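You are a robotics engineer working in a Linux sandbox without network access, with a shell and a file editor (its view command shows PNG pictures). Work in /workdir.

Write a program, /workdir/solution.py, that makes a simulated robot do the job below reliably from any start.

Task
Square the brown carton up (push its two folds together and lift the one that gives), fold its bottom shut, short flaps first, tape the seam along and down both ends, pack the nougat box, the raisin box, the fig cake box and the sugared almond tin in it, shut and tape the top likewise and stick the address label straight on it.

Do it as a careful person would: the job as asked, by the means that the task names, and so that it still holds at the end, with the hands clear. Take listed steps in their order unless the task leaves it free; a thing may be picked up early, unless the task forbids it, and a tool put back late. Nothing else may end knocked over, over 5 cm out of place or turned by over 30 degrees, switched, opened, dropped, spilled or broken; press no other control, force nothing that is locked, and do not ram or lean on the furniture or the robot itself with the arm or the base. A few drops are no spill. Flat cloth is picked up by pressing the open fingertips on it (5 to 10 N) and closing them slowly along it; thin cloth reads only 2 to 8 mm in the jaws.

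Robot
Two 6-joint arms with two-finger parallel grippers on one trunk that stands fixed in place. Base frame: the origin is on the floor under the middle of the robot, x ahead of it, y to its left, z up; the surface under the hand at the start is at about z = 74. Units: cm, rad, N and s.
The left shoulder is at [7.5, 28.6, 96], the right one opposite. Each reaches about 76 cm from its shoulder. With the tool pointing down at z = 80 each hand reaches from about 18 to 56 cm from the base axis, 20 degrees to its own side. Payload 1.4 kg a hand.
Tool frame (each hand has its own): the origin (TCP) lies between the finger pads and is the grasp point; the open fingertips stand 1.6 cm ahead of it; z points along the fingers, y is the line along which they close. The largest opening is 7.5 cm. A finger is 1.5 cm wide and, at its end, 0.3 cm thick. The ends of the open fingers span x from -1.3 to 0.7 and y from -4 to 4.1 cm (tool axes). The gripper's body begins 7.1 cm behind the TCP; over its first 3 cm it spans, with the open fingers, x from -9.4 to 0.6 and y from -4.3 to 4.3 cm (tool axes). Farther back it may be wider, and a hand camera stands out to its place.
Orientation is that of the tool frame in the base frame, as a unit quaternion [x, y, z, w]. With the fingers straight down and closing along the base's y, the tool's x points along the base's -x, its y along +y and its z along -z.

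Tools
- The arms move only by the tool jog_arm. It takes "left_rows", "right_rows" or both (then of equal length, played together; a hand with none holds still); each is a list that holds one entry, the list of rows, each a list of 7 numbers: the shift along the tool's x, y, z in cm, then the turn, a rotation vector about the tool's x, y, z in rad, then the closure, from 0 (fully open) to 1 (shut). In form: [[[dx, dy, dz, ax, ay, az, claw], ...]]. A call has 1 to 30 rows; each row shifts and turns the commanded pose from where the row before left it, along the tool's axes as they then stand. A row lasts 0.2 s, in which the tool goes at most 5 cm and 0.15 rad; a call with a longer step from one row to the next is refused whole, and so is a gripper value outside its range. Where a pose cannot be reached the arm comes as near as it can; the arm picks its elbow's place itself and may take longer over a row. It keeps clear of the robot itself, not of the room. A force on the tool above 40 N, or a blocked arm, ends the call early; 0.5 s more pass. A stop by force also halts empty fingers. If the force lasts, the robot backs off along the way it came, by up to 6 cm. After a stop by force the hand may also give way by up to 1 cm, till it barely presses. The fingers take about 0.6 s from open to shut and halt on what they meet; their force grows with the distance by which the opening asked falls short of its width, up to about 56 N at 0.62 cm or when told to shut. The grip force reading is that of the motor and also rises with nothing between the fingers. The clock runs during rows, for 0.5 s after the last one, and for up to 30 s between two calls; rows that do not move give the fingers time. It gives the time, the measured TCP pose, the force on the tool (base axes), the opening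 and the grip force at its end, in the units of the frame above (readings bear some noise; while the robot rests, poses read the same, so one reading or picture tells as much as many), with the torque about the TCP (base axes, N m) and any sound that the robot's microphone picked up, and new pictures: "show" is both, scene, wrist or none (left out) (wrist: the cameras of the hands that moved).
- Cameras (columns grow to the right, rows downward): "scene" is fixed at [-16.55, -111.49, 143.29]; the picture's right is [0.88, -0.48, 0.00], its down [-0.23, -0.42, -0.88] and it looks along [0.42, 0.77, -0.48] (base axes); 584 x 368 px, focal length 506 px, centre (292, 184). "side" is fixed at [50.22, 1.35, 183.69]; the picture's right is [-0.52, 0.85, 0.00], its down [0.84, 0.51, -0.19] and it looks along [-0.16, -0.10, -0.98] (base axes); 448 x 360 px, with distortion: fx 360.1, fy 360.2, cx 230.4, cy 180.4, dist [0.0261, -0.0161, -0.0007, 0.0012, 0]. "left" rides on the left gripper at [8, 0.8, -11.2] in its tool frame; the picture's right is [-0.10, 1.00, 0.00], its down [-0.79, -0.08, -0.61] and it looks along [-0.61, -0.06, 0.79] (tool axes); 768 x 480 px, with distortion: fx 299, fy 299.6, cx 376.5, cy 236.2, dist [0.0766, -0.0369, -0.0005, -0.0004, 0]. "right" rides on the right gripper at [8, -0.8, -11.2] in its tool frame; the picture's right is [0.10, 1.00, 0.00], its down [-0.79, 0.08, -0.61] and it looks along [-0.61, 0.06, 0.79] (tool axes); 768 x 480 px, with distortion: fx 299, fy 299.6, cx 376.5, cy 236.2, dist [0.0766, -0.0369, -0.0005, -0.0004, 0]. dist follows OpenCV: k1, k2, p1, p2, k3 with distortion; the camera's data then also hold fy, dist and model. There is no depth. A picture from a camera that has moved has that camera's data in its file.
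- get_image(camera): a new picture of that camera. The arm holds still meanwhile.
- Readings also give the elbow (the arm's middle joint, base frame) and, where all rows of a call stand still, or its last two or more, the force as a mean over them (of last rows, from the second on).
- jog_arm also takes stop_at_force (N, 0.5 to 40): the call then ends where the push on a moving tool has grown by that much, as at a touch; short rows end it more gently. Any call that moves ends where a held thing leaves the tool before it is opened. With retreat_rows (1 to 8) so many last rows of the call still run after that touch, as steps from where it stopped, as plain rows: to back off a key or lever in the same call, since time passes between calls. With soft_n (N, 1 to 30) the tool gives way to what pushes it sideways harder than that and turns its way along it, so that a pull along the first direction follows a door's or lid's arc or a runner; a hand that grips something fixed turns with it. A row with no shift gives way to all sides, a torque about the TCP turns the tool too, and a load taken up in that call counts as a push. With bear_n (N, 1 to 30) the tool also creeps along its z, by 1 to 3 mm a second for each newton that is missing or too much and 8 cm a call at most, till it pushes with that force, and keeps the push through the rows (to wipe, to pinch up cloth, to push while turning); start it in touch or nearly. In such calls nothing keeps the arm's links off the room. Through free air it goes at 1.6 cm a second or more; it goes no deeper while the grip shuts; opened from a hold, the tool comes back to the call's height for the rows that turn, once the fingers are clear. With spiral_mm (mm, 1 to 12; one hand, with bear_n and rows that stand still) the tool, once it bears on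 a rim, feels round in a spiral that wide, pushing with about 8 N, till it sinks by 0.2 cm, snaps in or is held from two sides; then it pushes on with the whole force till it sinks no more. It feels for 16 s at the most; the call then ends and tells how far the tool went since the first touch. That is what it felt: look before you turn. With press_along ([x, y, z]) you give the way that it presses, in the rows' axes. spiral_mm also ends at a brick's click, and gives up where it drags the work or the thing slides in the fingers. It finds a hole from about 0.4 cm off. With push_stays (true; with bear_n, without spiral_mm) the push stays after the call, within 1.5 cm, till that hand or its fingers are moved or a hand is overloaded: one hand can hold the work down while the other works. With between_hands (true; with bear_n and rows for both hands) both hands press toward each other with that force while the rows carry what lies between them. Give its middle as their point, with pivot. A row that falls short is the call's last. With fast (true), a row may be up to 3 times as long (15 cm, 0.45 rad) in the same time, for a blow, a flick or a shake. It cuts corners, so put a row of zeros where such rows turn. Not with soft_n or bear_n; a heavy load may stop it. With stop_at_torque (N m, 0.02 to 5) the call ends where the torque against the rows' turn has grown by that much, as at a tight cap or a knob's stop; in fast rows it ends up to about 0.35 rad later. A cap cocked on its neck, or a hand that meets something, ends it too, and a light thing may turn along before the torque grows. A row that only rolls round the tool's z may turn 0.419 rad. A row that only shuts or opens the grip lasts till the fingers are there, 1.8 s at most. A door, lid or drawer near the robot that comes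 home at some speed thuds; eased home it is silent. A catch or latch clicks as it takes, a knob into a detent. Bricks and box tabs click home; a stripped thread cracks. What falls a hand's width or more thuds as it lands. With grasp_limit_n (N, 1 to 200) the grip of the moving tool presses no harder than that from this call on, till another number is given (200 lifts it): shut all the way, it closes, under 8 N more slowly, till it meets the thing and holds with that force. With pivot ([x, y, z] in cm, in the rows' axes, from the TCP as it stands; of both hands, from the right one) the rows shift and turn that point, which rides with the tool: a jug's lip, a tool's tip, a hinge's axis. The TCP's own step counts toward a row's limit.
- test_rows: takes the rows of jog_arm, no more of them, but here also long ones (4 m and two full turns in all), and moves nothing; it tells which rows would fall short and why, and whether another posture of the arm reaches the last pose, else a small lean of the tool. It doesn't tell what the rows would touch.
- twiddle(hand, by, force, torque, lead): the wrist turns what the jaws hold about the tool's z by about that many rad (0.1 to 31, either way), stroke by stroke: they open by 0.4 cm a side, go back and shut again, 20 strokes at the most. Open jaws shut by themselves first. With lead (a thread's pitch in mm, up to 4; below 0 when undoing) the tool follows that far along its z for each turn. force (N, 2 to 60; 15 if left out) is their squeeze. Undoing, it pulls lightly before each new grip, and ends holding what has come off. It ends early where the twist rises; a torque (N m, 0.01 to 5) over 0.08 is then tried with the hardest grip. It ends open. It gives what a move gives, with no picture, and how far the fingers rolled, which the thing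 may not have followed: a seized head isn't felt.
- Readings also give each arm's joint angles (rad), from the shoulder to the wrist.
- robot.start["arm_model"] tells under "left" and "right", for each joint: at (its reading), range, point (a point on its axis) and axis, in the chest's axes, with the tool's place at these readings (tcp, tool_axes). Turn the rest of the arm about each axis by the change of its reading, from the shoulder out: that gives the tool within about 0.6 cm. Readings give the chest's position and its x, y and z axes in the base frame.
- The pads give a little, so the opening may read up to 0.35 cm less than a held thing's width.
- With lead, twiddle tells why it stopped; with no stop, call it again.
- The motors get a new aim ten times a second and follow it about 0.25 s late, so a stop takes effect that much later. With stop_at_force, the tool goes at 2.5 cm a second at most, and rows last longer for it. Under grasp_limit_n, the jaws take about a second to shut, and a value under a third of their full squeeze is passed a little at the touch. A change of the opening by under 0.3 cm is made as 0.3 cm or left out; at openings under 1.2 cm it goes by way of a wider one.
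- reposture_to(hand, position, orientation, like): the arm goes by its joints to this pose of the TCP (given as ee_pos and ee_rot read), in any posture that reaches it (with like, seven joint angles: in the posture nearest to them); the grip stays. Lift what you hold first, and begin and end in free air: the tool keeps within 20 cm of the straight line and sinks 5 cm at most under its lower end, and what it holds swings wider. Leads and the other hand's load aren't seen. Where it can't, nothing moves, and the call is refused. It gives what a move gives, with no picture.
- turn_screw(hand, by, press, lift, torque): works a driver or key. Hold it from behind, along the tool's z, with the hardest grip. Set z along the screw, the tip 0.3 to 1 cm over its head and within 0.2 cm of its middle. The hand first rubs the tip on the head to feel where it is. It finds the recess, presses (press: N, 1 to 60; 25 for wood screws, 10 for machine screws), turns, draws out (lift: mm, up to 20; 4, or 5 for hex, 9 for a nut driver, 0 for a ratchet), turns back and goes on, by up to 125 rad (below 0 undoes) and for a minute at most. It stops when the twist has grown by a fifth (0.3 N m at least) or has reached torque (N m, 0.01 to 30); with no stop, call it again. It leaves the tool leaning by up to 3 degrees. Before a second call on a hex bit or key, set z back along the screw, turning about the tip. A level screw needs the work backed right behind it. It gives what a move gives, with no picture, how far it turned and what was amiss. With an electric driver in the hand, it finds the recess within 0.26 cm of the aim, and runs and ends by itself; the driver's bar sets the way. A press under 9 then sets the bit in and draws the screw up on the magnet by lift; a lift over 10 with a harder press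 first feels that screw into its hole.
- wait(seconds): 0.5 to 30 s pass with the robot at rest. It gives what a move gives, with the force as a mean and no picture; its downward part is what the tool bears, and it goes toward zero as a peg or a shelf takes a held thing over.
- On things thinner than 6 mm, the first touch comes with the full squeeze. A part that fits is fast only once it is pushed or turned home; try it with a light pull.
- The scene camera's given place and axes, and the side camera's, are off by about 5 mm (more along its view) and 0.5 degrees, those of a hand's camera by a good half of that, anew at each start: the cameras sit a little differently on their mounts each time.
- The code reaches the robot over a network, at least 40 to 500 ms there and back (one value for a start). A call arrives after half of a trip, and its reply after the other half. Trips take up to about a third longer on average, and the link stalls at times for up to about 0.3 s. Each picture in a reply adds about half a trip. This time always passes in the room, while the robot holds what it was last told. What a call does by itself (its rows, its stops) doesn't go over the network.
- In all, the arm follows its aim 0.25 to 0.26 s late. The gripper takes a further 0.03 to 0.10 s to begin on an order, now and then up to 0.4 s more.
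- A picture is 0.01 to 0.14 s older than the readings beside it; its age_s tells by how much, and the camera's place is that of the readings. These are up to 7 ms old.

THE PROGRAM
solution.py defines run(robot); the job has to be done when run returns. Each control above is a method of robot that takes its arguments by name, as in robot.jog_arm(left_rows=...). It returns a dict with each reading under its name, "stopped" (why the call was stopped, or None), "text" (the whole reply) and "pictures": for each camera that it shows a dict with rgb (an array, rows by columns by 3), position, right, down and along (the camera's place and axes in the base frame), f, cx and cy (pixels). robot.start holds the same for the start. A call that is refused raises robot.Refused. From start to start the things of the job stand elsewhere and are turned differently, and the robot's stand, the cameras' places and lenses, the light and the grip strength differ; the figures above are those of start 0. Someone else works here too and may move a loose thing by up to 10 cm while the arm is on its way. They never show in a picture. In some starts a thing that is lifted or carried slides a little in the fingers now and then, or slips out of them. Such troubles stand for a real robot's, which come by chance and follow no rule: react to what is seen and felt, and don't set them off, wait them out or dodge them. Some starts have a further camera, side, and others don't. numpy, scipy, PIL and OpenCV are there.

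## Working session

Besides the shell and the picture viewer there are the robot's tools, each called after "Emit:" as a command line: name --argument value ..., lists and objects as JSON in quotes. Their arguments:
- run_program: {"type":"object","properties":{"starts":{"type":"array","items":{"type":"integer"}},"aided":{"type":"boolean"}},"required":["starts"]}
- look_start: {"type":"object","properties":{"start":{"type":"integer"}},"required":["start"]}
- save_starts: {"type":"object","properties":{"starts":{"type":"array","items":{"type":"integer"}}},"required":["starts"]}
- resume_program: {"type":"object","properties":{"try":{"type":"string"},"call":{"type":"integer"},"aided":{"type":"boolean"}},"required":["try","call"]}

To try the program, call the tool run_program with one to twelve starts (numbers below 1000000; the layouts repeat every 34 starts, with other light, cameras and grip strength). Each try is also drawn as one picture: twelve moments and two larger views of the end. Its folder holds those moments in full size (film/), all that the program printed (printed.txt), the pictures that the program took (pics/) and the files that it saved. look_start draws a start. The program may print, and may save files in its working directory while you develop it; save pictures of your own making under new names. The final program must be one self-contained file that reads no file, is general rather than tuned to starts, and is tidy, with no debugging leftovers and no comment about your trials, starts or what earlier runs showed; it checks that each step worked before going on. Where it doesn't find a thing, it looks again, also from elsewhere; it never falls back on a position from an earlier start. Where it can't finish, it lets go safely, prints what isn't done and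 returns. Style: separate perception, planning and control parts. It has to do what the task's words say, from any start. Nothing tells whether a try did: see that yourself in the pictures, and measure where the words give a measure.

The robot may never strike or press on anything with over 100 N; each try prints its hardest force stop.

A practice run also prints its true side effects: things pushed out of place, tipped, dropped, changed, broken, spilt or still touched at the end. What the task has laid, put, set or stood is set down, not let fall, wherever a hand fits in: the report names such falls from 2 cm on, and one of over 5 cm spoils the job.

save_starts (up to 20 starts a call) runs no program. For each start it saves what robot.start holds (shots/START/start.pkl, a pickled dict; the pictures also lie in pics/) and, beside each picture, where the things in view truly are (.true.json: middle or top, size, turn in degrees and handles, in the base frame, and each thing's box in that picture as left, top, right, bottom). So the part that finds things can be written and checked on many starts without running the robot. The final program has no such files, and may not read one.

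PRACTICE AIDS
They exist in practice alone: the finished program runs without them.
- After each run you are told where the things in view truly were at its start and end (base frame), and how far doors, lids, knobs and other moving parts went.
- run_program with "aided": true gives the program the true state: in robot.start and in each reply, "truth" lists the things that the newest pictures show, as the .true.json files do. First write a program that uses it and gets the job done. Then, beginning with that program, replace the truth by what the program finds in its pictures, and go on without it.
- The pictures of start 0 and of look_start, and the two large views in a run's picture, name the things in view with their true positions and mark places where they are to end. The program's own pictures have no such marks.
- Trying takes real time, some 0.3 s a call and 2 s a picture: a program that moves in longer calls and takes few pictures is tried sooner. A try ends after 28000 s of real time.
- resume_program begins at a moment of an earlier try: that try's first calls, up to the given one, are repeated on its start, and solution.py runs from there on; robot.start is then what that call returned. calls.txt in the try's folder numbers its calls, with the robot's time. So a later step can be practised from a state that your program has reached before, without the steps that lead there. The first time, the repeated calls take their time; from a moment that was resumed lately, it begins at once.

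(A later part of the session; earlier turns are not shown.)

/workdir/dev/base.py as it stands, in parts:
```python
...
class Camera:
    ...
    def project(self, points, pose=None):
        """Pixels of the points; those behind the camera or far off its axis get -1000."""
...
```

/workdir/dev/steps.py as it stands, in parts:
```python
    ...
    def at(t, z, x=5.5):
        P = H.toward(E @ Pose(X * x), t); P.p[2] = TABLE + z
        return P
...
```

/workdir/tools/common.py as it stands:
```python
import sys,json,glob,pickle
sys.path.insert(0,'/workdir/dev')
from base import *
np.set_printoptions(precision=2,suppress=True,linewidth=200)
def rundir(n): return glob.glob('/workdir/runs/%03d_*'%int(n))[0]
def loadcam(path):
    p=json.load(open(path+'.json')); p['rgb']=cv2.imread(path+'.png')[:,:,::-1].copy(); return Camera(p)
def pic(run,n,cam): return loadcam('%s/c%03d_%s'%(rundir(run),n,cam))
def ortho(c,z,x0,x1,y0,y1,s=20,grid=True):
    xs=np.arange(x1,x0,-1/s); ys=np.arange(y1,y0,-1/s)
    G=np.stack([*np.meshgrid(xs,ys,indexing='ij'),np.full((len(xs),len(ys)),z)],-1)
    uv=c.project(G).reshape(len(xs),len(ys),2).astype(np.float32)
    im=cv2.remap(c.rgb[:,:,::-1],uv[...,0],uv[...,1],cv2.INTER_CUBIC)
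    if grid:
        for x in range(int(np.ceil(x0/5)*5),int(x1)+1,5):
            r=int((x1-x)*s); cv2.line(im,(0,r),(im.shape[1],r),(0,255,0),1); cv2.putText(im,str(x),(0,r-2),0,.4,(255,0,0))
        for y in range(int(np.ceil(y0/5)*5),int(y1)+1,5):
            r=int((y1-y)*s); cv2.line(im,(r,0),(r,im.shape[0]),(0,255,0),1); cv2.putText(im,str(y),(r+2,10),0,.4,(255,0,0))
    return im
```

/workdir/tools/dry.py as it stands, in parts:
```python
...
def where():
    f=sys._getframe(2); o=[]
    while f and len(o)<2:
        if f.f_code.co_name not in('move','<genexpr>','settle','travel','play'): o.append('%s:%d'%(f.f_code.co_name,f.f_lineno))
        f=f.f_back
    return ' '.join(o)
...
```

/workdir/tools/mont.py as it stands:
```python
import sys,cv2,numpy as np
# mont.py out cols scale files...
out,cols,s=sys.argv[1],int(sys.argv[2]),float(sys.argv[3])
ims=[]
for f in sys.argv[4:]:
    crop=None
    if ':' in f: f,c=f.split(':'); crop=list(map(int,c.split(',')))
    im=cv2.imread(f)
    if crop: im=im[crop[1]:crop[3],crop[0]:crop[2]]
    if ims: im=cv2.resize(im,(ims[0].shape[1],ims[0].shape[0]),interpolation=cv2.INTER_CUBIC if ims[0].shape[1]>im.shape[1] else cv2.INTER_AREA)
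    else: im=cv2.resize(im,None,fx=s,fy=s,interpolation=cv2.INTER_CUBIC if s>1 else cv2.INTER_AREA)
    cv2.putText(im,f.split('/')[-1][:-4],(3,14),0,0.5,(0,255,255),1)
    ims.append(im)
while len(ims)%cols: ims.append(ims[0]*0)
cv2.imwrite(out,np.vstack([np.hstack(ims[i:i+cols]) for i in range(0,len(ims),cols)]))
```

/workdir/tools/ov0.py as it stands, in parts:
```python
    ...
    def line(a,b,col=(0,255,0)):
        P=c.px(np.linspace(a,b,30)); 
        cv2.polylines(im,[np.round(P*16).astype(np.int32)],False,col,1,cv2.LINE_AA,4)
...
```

Emit:
run_program --starts '[8,42,76]' --aided true

```text
start 8: the program ran to its end; ended at 211 s after 111 calls; force stops 0; side effects: none; picture: runs/096_start8/film.png
truly, at the start (base frame, cm): brown carton middle [44.7, -4.5, 74.2], turned -90.0 degrees; nougat box middle [39.6, 37.1, 75.2], turned -98.0 degrees; brown carton inside top [40.5, -4.5, 81.8], turned -90.0 degrees; raisin box middle [32.9, 23.4, 75.8], turned 22.0 degrees; fig cake box middle [29.1, 12.1, 75.5], turned 95.0 degrees; sugared almond tin middle [50.3, 34.2, 76.9], turned -42.0 degrees; address label middle [55.2, 23.0, 81.5], turned -90.0 degrees; brown carton front bottom flap middle [36.1, -4.5, 74.2], turned to 0.0 degrees (shut 90.0, open 0.0); brown carton left bottom flap middle [36.5, -1.0, 74.8], turned to 0.0 degrees (shut 90.0, open 0.0); brown carton back bottom flap middle [36.1, -19.5, 75.1], turned to 0.0 degrees (shut 90.0, open 0.0); brown carton left wall middle [44.7, -1.0, 74.8], turned to 2.0 degrees (shut 90.0, open 0.0); brown carton right bottom flap middle [36.5, -23.0, 74.4], turned to -0.0 degrees (shut 90.0, open 0.0); label feeder middle [57.8, 23.0, 77.7], turned -90.0 degrees; brown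 carton back wall middle [44.7, -19.5, 75.1], turned to 178.0 degrees (shut 90.0, open 0.0); brown carton right wall middle [44.7, -23.0, 74.4], turned to 2.0 degrees (shut 90.0, open 0.0); brown carton left top flap middle [52.9, -1.0, 74.8], turned to 0.0 degrees (shut 90.0, open 0.0)
truly, at the end (base frame, cm): brown carton middle [44.7, -4.5, 74.2], turned -90.0 degrees; nougat box middle [39.6, 37.1, 75.2], turned -98.0 degrees; brown carton inside top [40.5, -4.5, 81.8], turned -90.0 degrees; raisin box middle [32.9, 23.4, 75.8], turned 22.0 degrees; fig cake box middle [29.1, 12.1, 75.5], turned 95.0 degrees; sugared almond tin middle [50.3, 34.2, 76.9], turned -42.0 degrees; address label middle [55.2, 23.0, 81.5], turned -90.0 degrees; brown carton back wall middle [44.7, -19.5, 75.1], turned to 178.0 degrees (shut 90.0, open 0.0); brown carton right wall middle [44.7, -23.0, 74.4], turned to 2.0 degrees (shut 90.0, open 0.0); brown carton back top flap middle [53.3, -19.5, 75.1], turned to 0.0 degrees (shut 90.0, open 0.0); brown carton back bottom flap middle [36.1, -19.5, 75.1], turned to 0.0 degrees (shut 90.0, open 0.0); brown carton right bottom flap middle [36.5, -23.0, 74.4], turned to -0.0 degrees (shut 90.0, open 0.0); brown carton left bottom flap middle [36.5, -1.0, 74.8], turned to 0.0 degrees (shut 90.0, open 0.0); brown carton front bottom flap middle [36.1, -4.5, 74.2], turned to 0.0 degrees (shut 90.0, open 0.0); brown carton left wall middle [44.7, -1.0, 74.8], turned to 2.0 degrees (shut 90.0, open 0.0); brown carton front top flap middle [53.3, -4.5, 74.2], turned to 0.0 degrees (shut 90.0, open 0.0)
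truly, parts that move: brown carton front bottom flap turns from 90 (shut) to 0 (open) degrees: 0 at the start, 0 to 0 on the way, 0 at the end; brown carton left bottom flap turns from 90 (shut) to 0 (open) degrees: 0 at the start, 0 to 0 on the way, 0 at the end; brown carton back bottom flap turns from 90 (shut) to 0 (open) degrees: 0 at the start, 0 to 0 on the way, 0 at the end; brown carton left wall turns from 90 (shut) to 0 (open) degrees: 2 at the start, 2 to 2 on the way, 2 at the end; brown carton right bottom flap turns from 90 (shut) to 0 (open) degrees: -0 at the start, -0 to -0 on the way, -0 at the end; brown carton back wall turns from 90 (shut) to 0 (open) degrees: 178 at the start, 178 to 178 on the way, 178 at the end; brown carton right wall turns from 90 (shut) to 0 (open) degrees: 2 at the start, 2 to 2 on the way, 2 at the end; brown carton left top flap turns from 90 (shut) to 0 (open) degrees: 0 at the start, 0 to 0 on the way, 0 at the end

start 42: the program ran to its end; ended at 248 s after 111 calls; force stops 0; side effects: none; picture: runs/096_start42/film.png
truly, at the start (base frame, cm): brown carton middle [44.7, -4.5, 74.2], turned -90.0 degrees; nougat box middle [39.6, 37.1, 75.2], turned -98.0 degrees; brown carton inside top [40.5, -4.5, 81.8], turned -90.0 degrees; raisin box middle [32.9, 23.4, 75.8], turned 22.0 degrees; fig cake box middle [29.1, 12.1, 75.5], turned 95.0 degrees; sugared almond tin middle [50.3, 34.2, 76.9], turned -42.0 degrees; address label middle [55.2, 23.0, 81.5], turned -90.0 degrees; brown carton front bottom flap middle [36.1, -4.5, 74.2], turned to 0.0 degrees (shut 90.0, open 0.0); brown carton left bottom flap middle [36.5, -1.0, 74.8], turned to 0.0 degrees (shut 90.0, open 0.0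); brown carton back bottom flap middle [36.1, -19.5, 75.1], turned to 0.0 degrees (shut 90.0, open 0.0); brown carton left wall middle [44.7, -1.0, 74.8], turned to 2.0 degrees (shut 90.0, open 0.0); brown carton right bottom flap middle [36.5, -23.0, 74.4], turned to -0.0 degrees (shut 90.0, open 0.0); brown carton back wall middle [44.7, -19.5, 75.1], turned to 178.0 degrees (shut 90.0, open 0.0); brown carton right wall middle [44.7, -23.0, 74.4], turned to 2.0 degrees (shut 90.0, open 0.0); label feeder middle [57.8, 23.0, 77.7], turned -90.0 degrees; brown carton left top flap middle [52.9, -1.0, 74.8], turned to 0.0 degrees (shut 90.0, open 0.0)
truly, at the end (base frame, cm): brown carton middle [44.7, -4.5, 74.2], turned -90.0 degrees; nougat box middle [39.6, 37.1, 75.2], turned -98.0 degrees; brown carton inside top [40.5, -4.5, 81.8], turned -90.0 degrees; raisin box middle [32.9, 23.4, 75.8], turned 22.0 degrees; fig cake box middle [29.1, 12.1, 75.5], turned 95.0 degrees; sugared almond tin middle [50.3, 34.2, 76.9], turned -42.0 degrees; address label middle [55.2, 23.0, 81.5], turned -90.0 degrees; brown carton back wall middle [44.7, -19.5, 75.1], turned to 178.0 degrees (shut 90.0, open 0.0); brown carton right wall middle [44.7, -23.0, 74.4], turned to 2.0 degrees (shut 90.0, open 0.0); brown carton back top flap middle [53.3, -19.5, 75.1], turned to 0.0 degrees (shut 90.0, open 0.0); brown carton right top flap middle [52.9, -23.0, 74.4], turned to -0.0 degrees (shut 90.0, open 0.0); brown carton back bottom flap middle [36.1, -19.5, 75.1], turned to 0.0 degrees (shut 90.0, open 0.0); brown carton right bottom flap middle [36.5, -23.0, 74.4], turned to -0.0 degrees (shut 90.0, open 0.0); brown carton left bottom flap middle [36.5, -1.0, 74.8], turned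 to 0.0 degrees (shut 90.0, open 0.0); brown carton front bottom flap middle [36.1, -4.5, 74.2], turned to 0.0 degrees (shut 90.0, open 0.0); brown carton left wall middle [44.7, -1.0, 74.8], turned to 2.0 degrees (shut 90.0, open 0.0)
truly, parts that move: brown carton front bottom flap turns from 90 (shut) to 0 (open) degrees: 0 at the start, 0 to 0 on the way, 0 at the end; brown carton left bottom flap turns from 90 (shut) to 0 (open) degrees: 0 at the start, 0 to 0 on the way, 0 at the end; brown carton back bottom flap turns from 90 (shut) to 0 (open) degrees: 0 at the start, 0 to 0 on the way, 0 at the end; brown carton left wall turns from 90 (shut) to 0 (open) degrees: 2 at the start, 2 to 2 on the way, 2 at the end; brown carton right bottom flap turns from 90 (shut) to 0 (open) degrees: -0 at the start, -0 to -0 on the way, -0 at the end; brown carton back wall turns from 90 (shut) to 0 (open) degrees: 178 at the start, 178 to 178 on the way, 178 at the end; brown carton right wall turns from 90 (shut) to 0 (open) degrees: 2 at the start, 2 to 2 on the way, 2 at the end; brown carton left top flap turns from 90 (shut) to 0 (open) degrees: 0 at the start, 0 to 0 on the way, 0 at the end

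start 76: the program ran to its end; ended at 226 s after 111 calls; force stops 0; side effects: none; picture: runs/096_start76/film.png
truly, at the start (base frame, cm): brown carton middle [44.7, -4.5, 74.2], turned -90.0 degrees; nougat box middle [39.6, 37.1, 75.2], turned -98.0 degrees; brown carton inside top [40.5, -4.5, 81.8], turned -90.0 degrees; raisin box middle [32.9, 23.4, 75.8], turned 22.0 degrees; fig cake box middle [29.1, 12.1, 75.5], turned 95.0 degrees; sugared almond tin middle [50.3, 34.2, 76.9], turned -42.0 degrees; address label middle [55.2, 23.0, 81.5], turned -90.0 degrees; brown carton front bottom flap middle [36.1, -4.5, 74.2], turned to 0.0 degrees (shut 90.0, open 0.0); brown carton left bottom flap middle [36.5, -1.0, 74.8], turned to 0.0 degrees (shut 90.0, open 0.0); brown carton back bottom flap middle [36.1, -19.5, 75.1], turned to 0.0 degrees (shut 90.0, open 0.0); brown carton left wall middle [44.7, -1.0, 74.8], turned to 2.0 degrees (shut 90.0, open 0.0); brown carton back wall middle [44.7, -19.5, 75.1], turned to 178.0 degrees (shut 90.0, open 0.0); label feeder middle [57.8, 23.0, 77.7], turned -90.0 degrees; brown carton left top flap middle [52.9, -1.0, 74.8], turned to 0.0 degrees (shut 90.0, open 0.0); brown carton front top flap middle [53.3, -4.5, 74.2], turned to 0.0 degrees (shut 90.0, open 0.0); brown carton back top flap middle [53.3, -19.5, 75.1], turned to 0.0 degrees (shut 90.0, open 0.0)
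truly, at the end (base frame, cm): brown carton middle [44.7, -4.5, 74.2], turned -90.0 degrees; nougat box middle [39.6, 37.1, 75.2], turned -98.0 degrees; brown carton inside top [40.5, -4.5, 81.8], turned -90.0 degrees; raisin box middle [32.9, 23.4, 75.8], turned 22.0 degrees; fig cake box middle [29.1, 12.1, 75.5], turned 95.0 degrees; sugared almond tin middle [50.3, 34.2, 76.9], turned -42.0 degrees; address label middle [55.2, 23.0, 81.5], turned -90.0 degrees; brown carton back wall middle [44.7, -19.5, 75.1], turned to 178.0 degrees (shut 90.0, open 0.0); brown carton back top flap middle [53.3, -19.5, 75.1], turned to 0.0 degrees (shut 90.0, open 0.0); brown carton back bottom flap middle [36.1, -19.5, 75.1], turned to 0.0 degrees (shut 90.0, open 0.0); brown carton left bottom flap middle [36.5, -1.0, 74.8], turned to 0.0 degrees (shut 90.0, open 0.0); brown carton front bottom flap middle [36.1, -4.5, 74.2], turned to 0.0 degrees (shut 90.0, open 0.0); brown carton left wall middle [44.7, -1.0, 74.8], turned to 2.0 degrees (shut 90.0, open 0.0); brown carton front top flap middle [53.3, -4.5, 74.2], turned to 0.0 degrees (shut 90.0, open 0.0); brown carton left top flap middle [52.9, -1.0, 74.8], turned to 0.0 degrees (shut 90.0, open 0.0); red tape gun middle [46.1, -43.6, 76.9], turned 10.0 degrees
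truly, parts that move: brown carton front bottom flap turns from 90 (shut) to 0 (open) degrees: 0 at the start, 0 to 0 on the way, 0 at the end; brown carton left bottom flap turns from 90 (shut) to 0 (open) degrees: 0 at the start, 0 to 0 on the way, 0 at the end; brown carton back bottom flap turns from 90 (shut) to 0 (open) degrees: 0 at the start, 0 to 0 on the way, 0 at the end; brown carton left wall turns from 90 (shut) to 0 (open) degrees: 2 at the start, 2 to 2 on the way, 2 at the end; brown carton back wall turns from 90 (shut) to 0 (open) degrees: 178 at the start, 178 to 178 on the way, 178 at the end; brown carton left top flap turns from 90 (shut) to 0 (open) degrees: 0 at the start, 0 to 0 on the way, 0 at the end; brown carton front top flap turns from 90 (shut) to 0 (open) degrees: 0 at the start, 0 to 0 on the way, 0 at the end; brown carton back top flap turns from 90 (shut) to 0 (open) degrees: 0 at the start, 0 to 0 on the way, 0 at the end
```

```bash
cd /workdir
mkdir -p src; cat > /tmp/col.py <<'E'
import sys; sys.path.insert(0,'/workdir/tools')
from common import *
import os
def things(s):
    T={}
    for f in glob.glob('/workdir/shots/%d/pics/*.true.json'%s):
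        j=json.load(open(f))
        for t in (j if isinstance(j,list) else j['things']): T[t['name']]=t
    return T
def ch(p): 
    l=np.log(p.astype(float)+4); return np.c_[l[:,0]-l[:,1],l[:,1]-l[:,2],l.mean(1)]
res={}
for s in range(34):
    T=things(s)
    for cam in ('side','right','left','scene'):
        c=loadcam('/workdir/shots/%d/pics/000_%s'%(s,cam))
        G=np.stack(np.meshgrid(np.arange(38,65,1.),np.arange(-60,40,1.),[74]),-1).reshape(-1,3)
        uv=c.project(G).round().astype(int); h,w=c.rgb.shape[:2]
        ok=(uv>=0).all(1)&(uv[:,0]<w)&(uv[:,1]<h)
        k=ch(c.rgb[uv[ok,1],uv[ok,0]]); k=k[k[:,2]>np.percentile(k[:,2],70)]
        tab=np.median(k,0); res.setdefault('table '+cam,[]).append(tab)
        if cam!='side': continue
        for n in ('brown carton back wall','brown carton left wall','nougat box','raisin box','fig cake box','sugared almond tin','address label','label feeder'):
            if n not in T: continue
            t=T[n]; p=np.array(t['centre']); p[2]=t.get('foot_top_z',[0,75])[1]
            u=c.project(p)[0].round().astype(int)
            if (u<3).any(): continue
            q=c.rgb[u[1]-2:u[1]+3,u[0]-2:u[0]+3].reshape(-1,3)
            if len(q): res.setdefault(n,[]).append(np.median(ch(q),0)-tab)
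for k,v in res.items(): print(k,len(v),np.percentile(v,[5,50,95],axis=0).T.round(2).tolist())
E
python3 /tmp/col.py; python3 tools/mont.py view/a.png 4 0.5 $(for i in 0 1 2 3 4 5 6 7 8 9 10 11; do ls runs/096_start76/c*_*t.png | sed -n "$((i*3+1))p"; done)
```

```text
table side 34 [[0.09, 0.15, 0.2], [0.18, 0.25, 0.29], [4.99, 5.09, 5.24]]
brown carton back wall 34 [[-0.09, 0.14, 0.16], [-0.18, 0.18, 0.2], [-1.21, -0.43, 0.38]]
brown carton left wall 34 [[0.07, 0.14, 0.15], [0.07, 0.17, 0.19], [-0.7, -0.41, -0.32]]
nougat box 34 [[-0.03, 0.27, 0.43], [-0.15, -0.07, -0.03], [-1.29, -0.19, -0.03]]
raisin box 34 [[-0.07, 0.08, 0.13], [-0.46, -0.37, -0.15], [-1.09, -0.26, -0.04]]
fig cake box 34 [[-0.35, -0.32, -0.08], [-0.15, 0.11, 0.18], [-0.74, -0.44, -0.28]]
sugared almond tin 34 [[-0.16, 0.14, 0.18], [-0.16, 0.68, 0.73], [-0.49, -0.3, 0.34]]
address label 34 [[-0.17, -0.11, -0.08], [-0.23, -0.18, -0.16], [0.18, 0.36, 0.43]]
table right 34 [[0.1, 0.16, 0.19], [0.19, 0.26, 0.31], [4.91, 5.1, 5.28]]
table left 34 [[0.11, 0.16, 0.19], [0.2, 0.25, 0.29], [4.93, 5.1, 5.25]]
table scene 34 [[0.13, 0.16, 0.19], [0.19, 0.25, 0.3], [4.95, 5.1, 5.23]]
label feeder 9 [[-0.14, -0.11, -0.09], [-0.22, -0.18, -0.17], [0.31, 0.38, 0.45]]
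```

View /workdir/view/a.png

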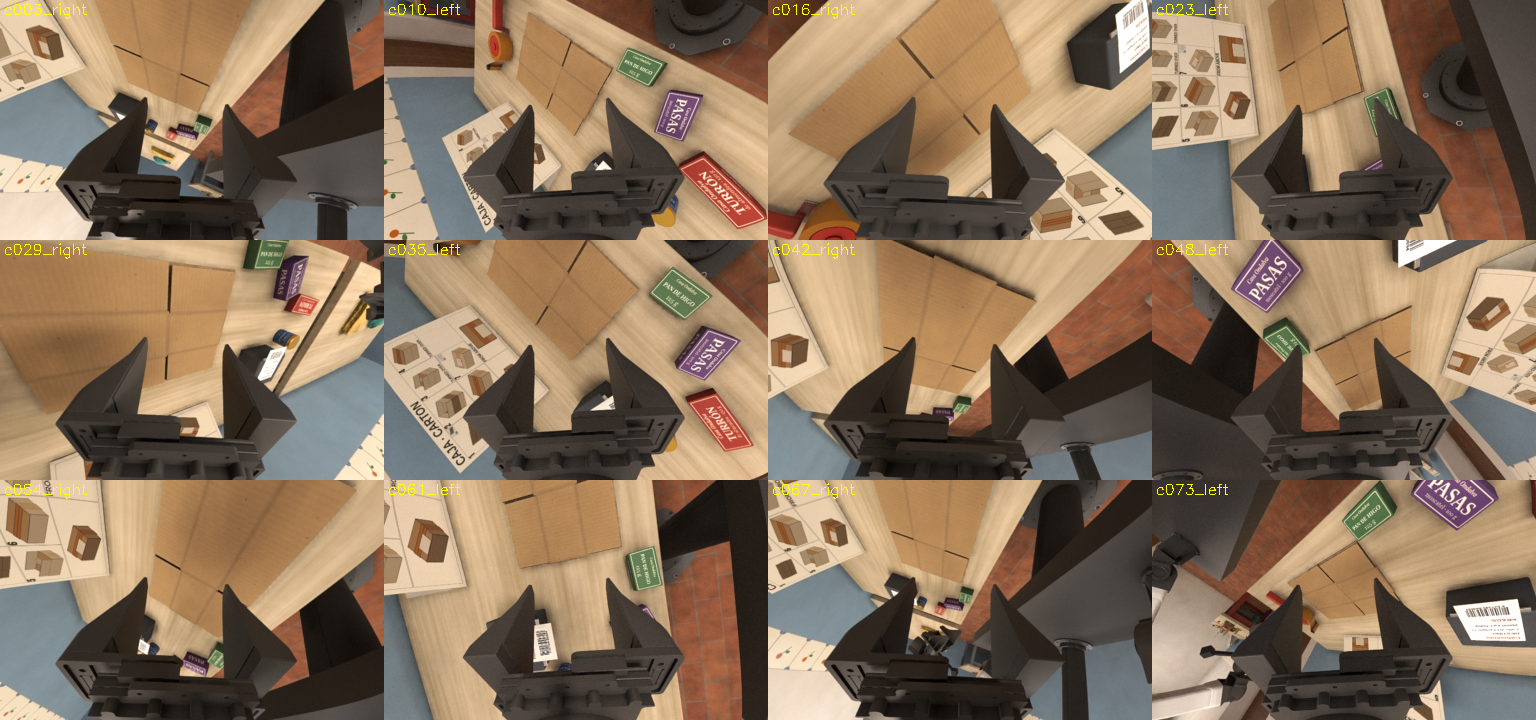

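```bash
cd /workdir; cat > /tmp/col2.py <<'E'
import sys; sys.path.insert(0,'/workdir/tools')
from common import *
fs=['runs/096_start76/c010_left','runs/096_start8/c010_left','runs/096_start42/c010_left','shots/3/pics/000_right','shots/17/pics/000_right','shots/25/pics/000_right']
out=[]
H=np.zeros((700,700,3));N=np.zeros((700,700))
for f in fs+['runs/077_start42/c226_left','runs/093_start42/c547_left','runs/088_start42/c303_left','runs/089_start42/c438_left']:
    im=cv2.GaussianBlur(cv2.imread(f+'.png').astype(np.float32),(0,0),1.0)
    l=np.log(im+4); a=l[...,2]-l[...,1]; b=l[...,1]-l[...,0]
    g=cv2.morphologyEx(l,cv2.MORPH_GRADIENT,np.ones((3,3))).max(-1)<0.08
    i=np.clip((a[g]+0.9)*250,0,699).astype(int); j=np.clip((1.6-b[g])*250,0,699).astype(int)
    np.add.at(H,(j,i),im[g]); np.add.at(N,(j,i),1)
pic=np.where(N[...,None]>2,H/np.maximum(N,1)[...,None],255).astype(np.uint8)
for v in np.arange(-0.8,1.9,0.2):
    x=int((v+0.9)*250); y=int((1.6-v)*250)
    cv2.line(pic,(x,0),(x,699),(200,200,200),1); cv2.line(pic,(0,y),(699,y),(200,200,200),1); cv2.putText(pic,'%.1f'%v,(x,695),0,.4,0); cv2.putText(pic,'%.1f'%v,(0,y),0,.4,0)
maps=[]
for f in ['runs/077_start42/c226_left','runs/089_start42/c438_left','runs/088_start42/c303_left','runs/093_start42/c543_scene' if 0 else 'runs/096_start8/c111_scene']:
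    im=cv2.GaussianBlur(cv2.imread(f+'.png').astype(np.float32),(0,0),1.0)
    l=np.log(im+4); maps.append(cv2.resize(cv2.applyColorMap(np.clip((l[...,2]-l[...,0])/1.2*255,0,255).astype(np.uint8),cv2.COLORMAP_JET),(480,350)))
cv2.imwrite('view/a.png',np.hstack([pic,np.vstack(maps[:2]),np.vstack(maps[2:])]))
E
python3 /tmp/col2.py
```

```text
(no output)
```

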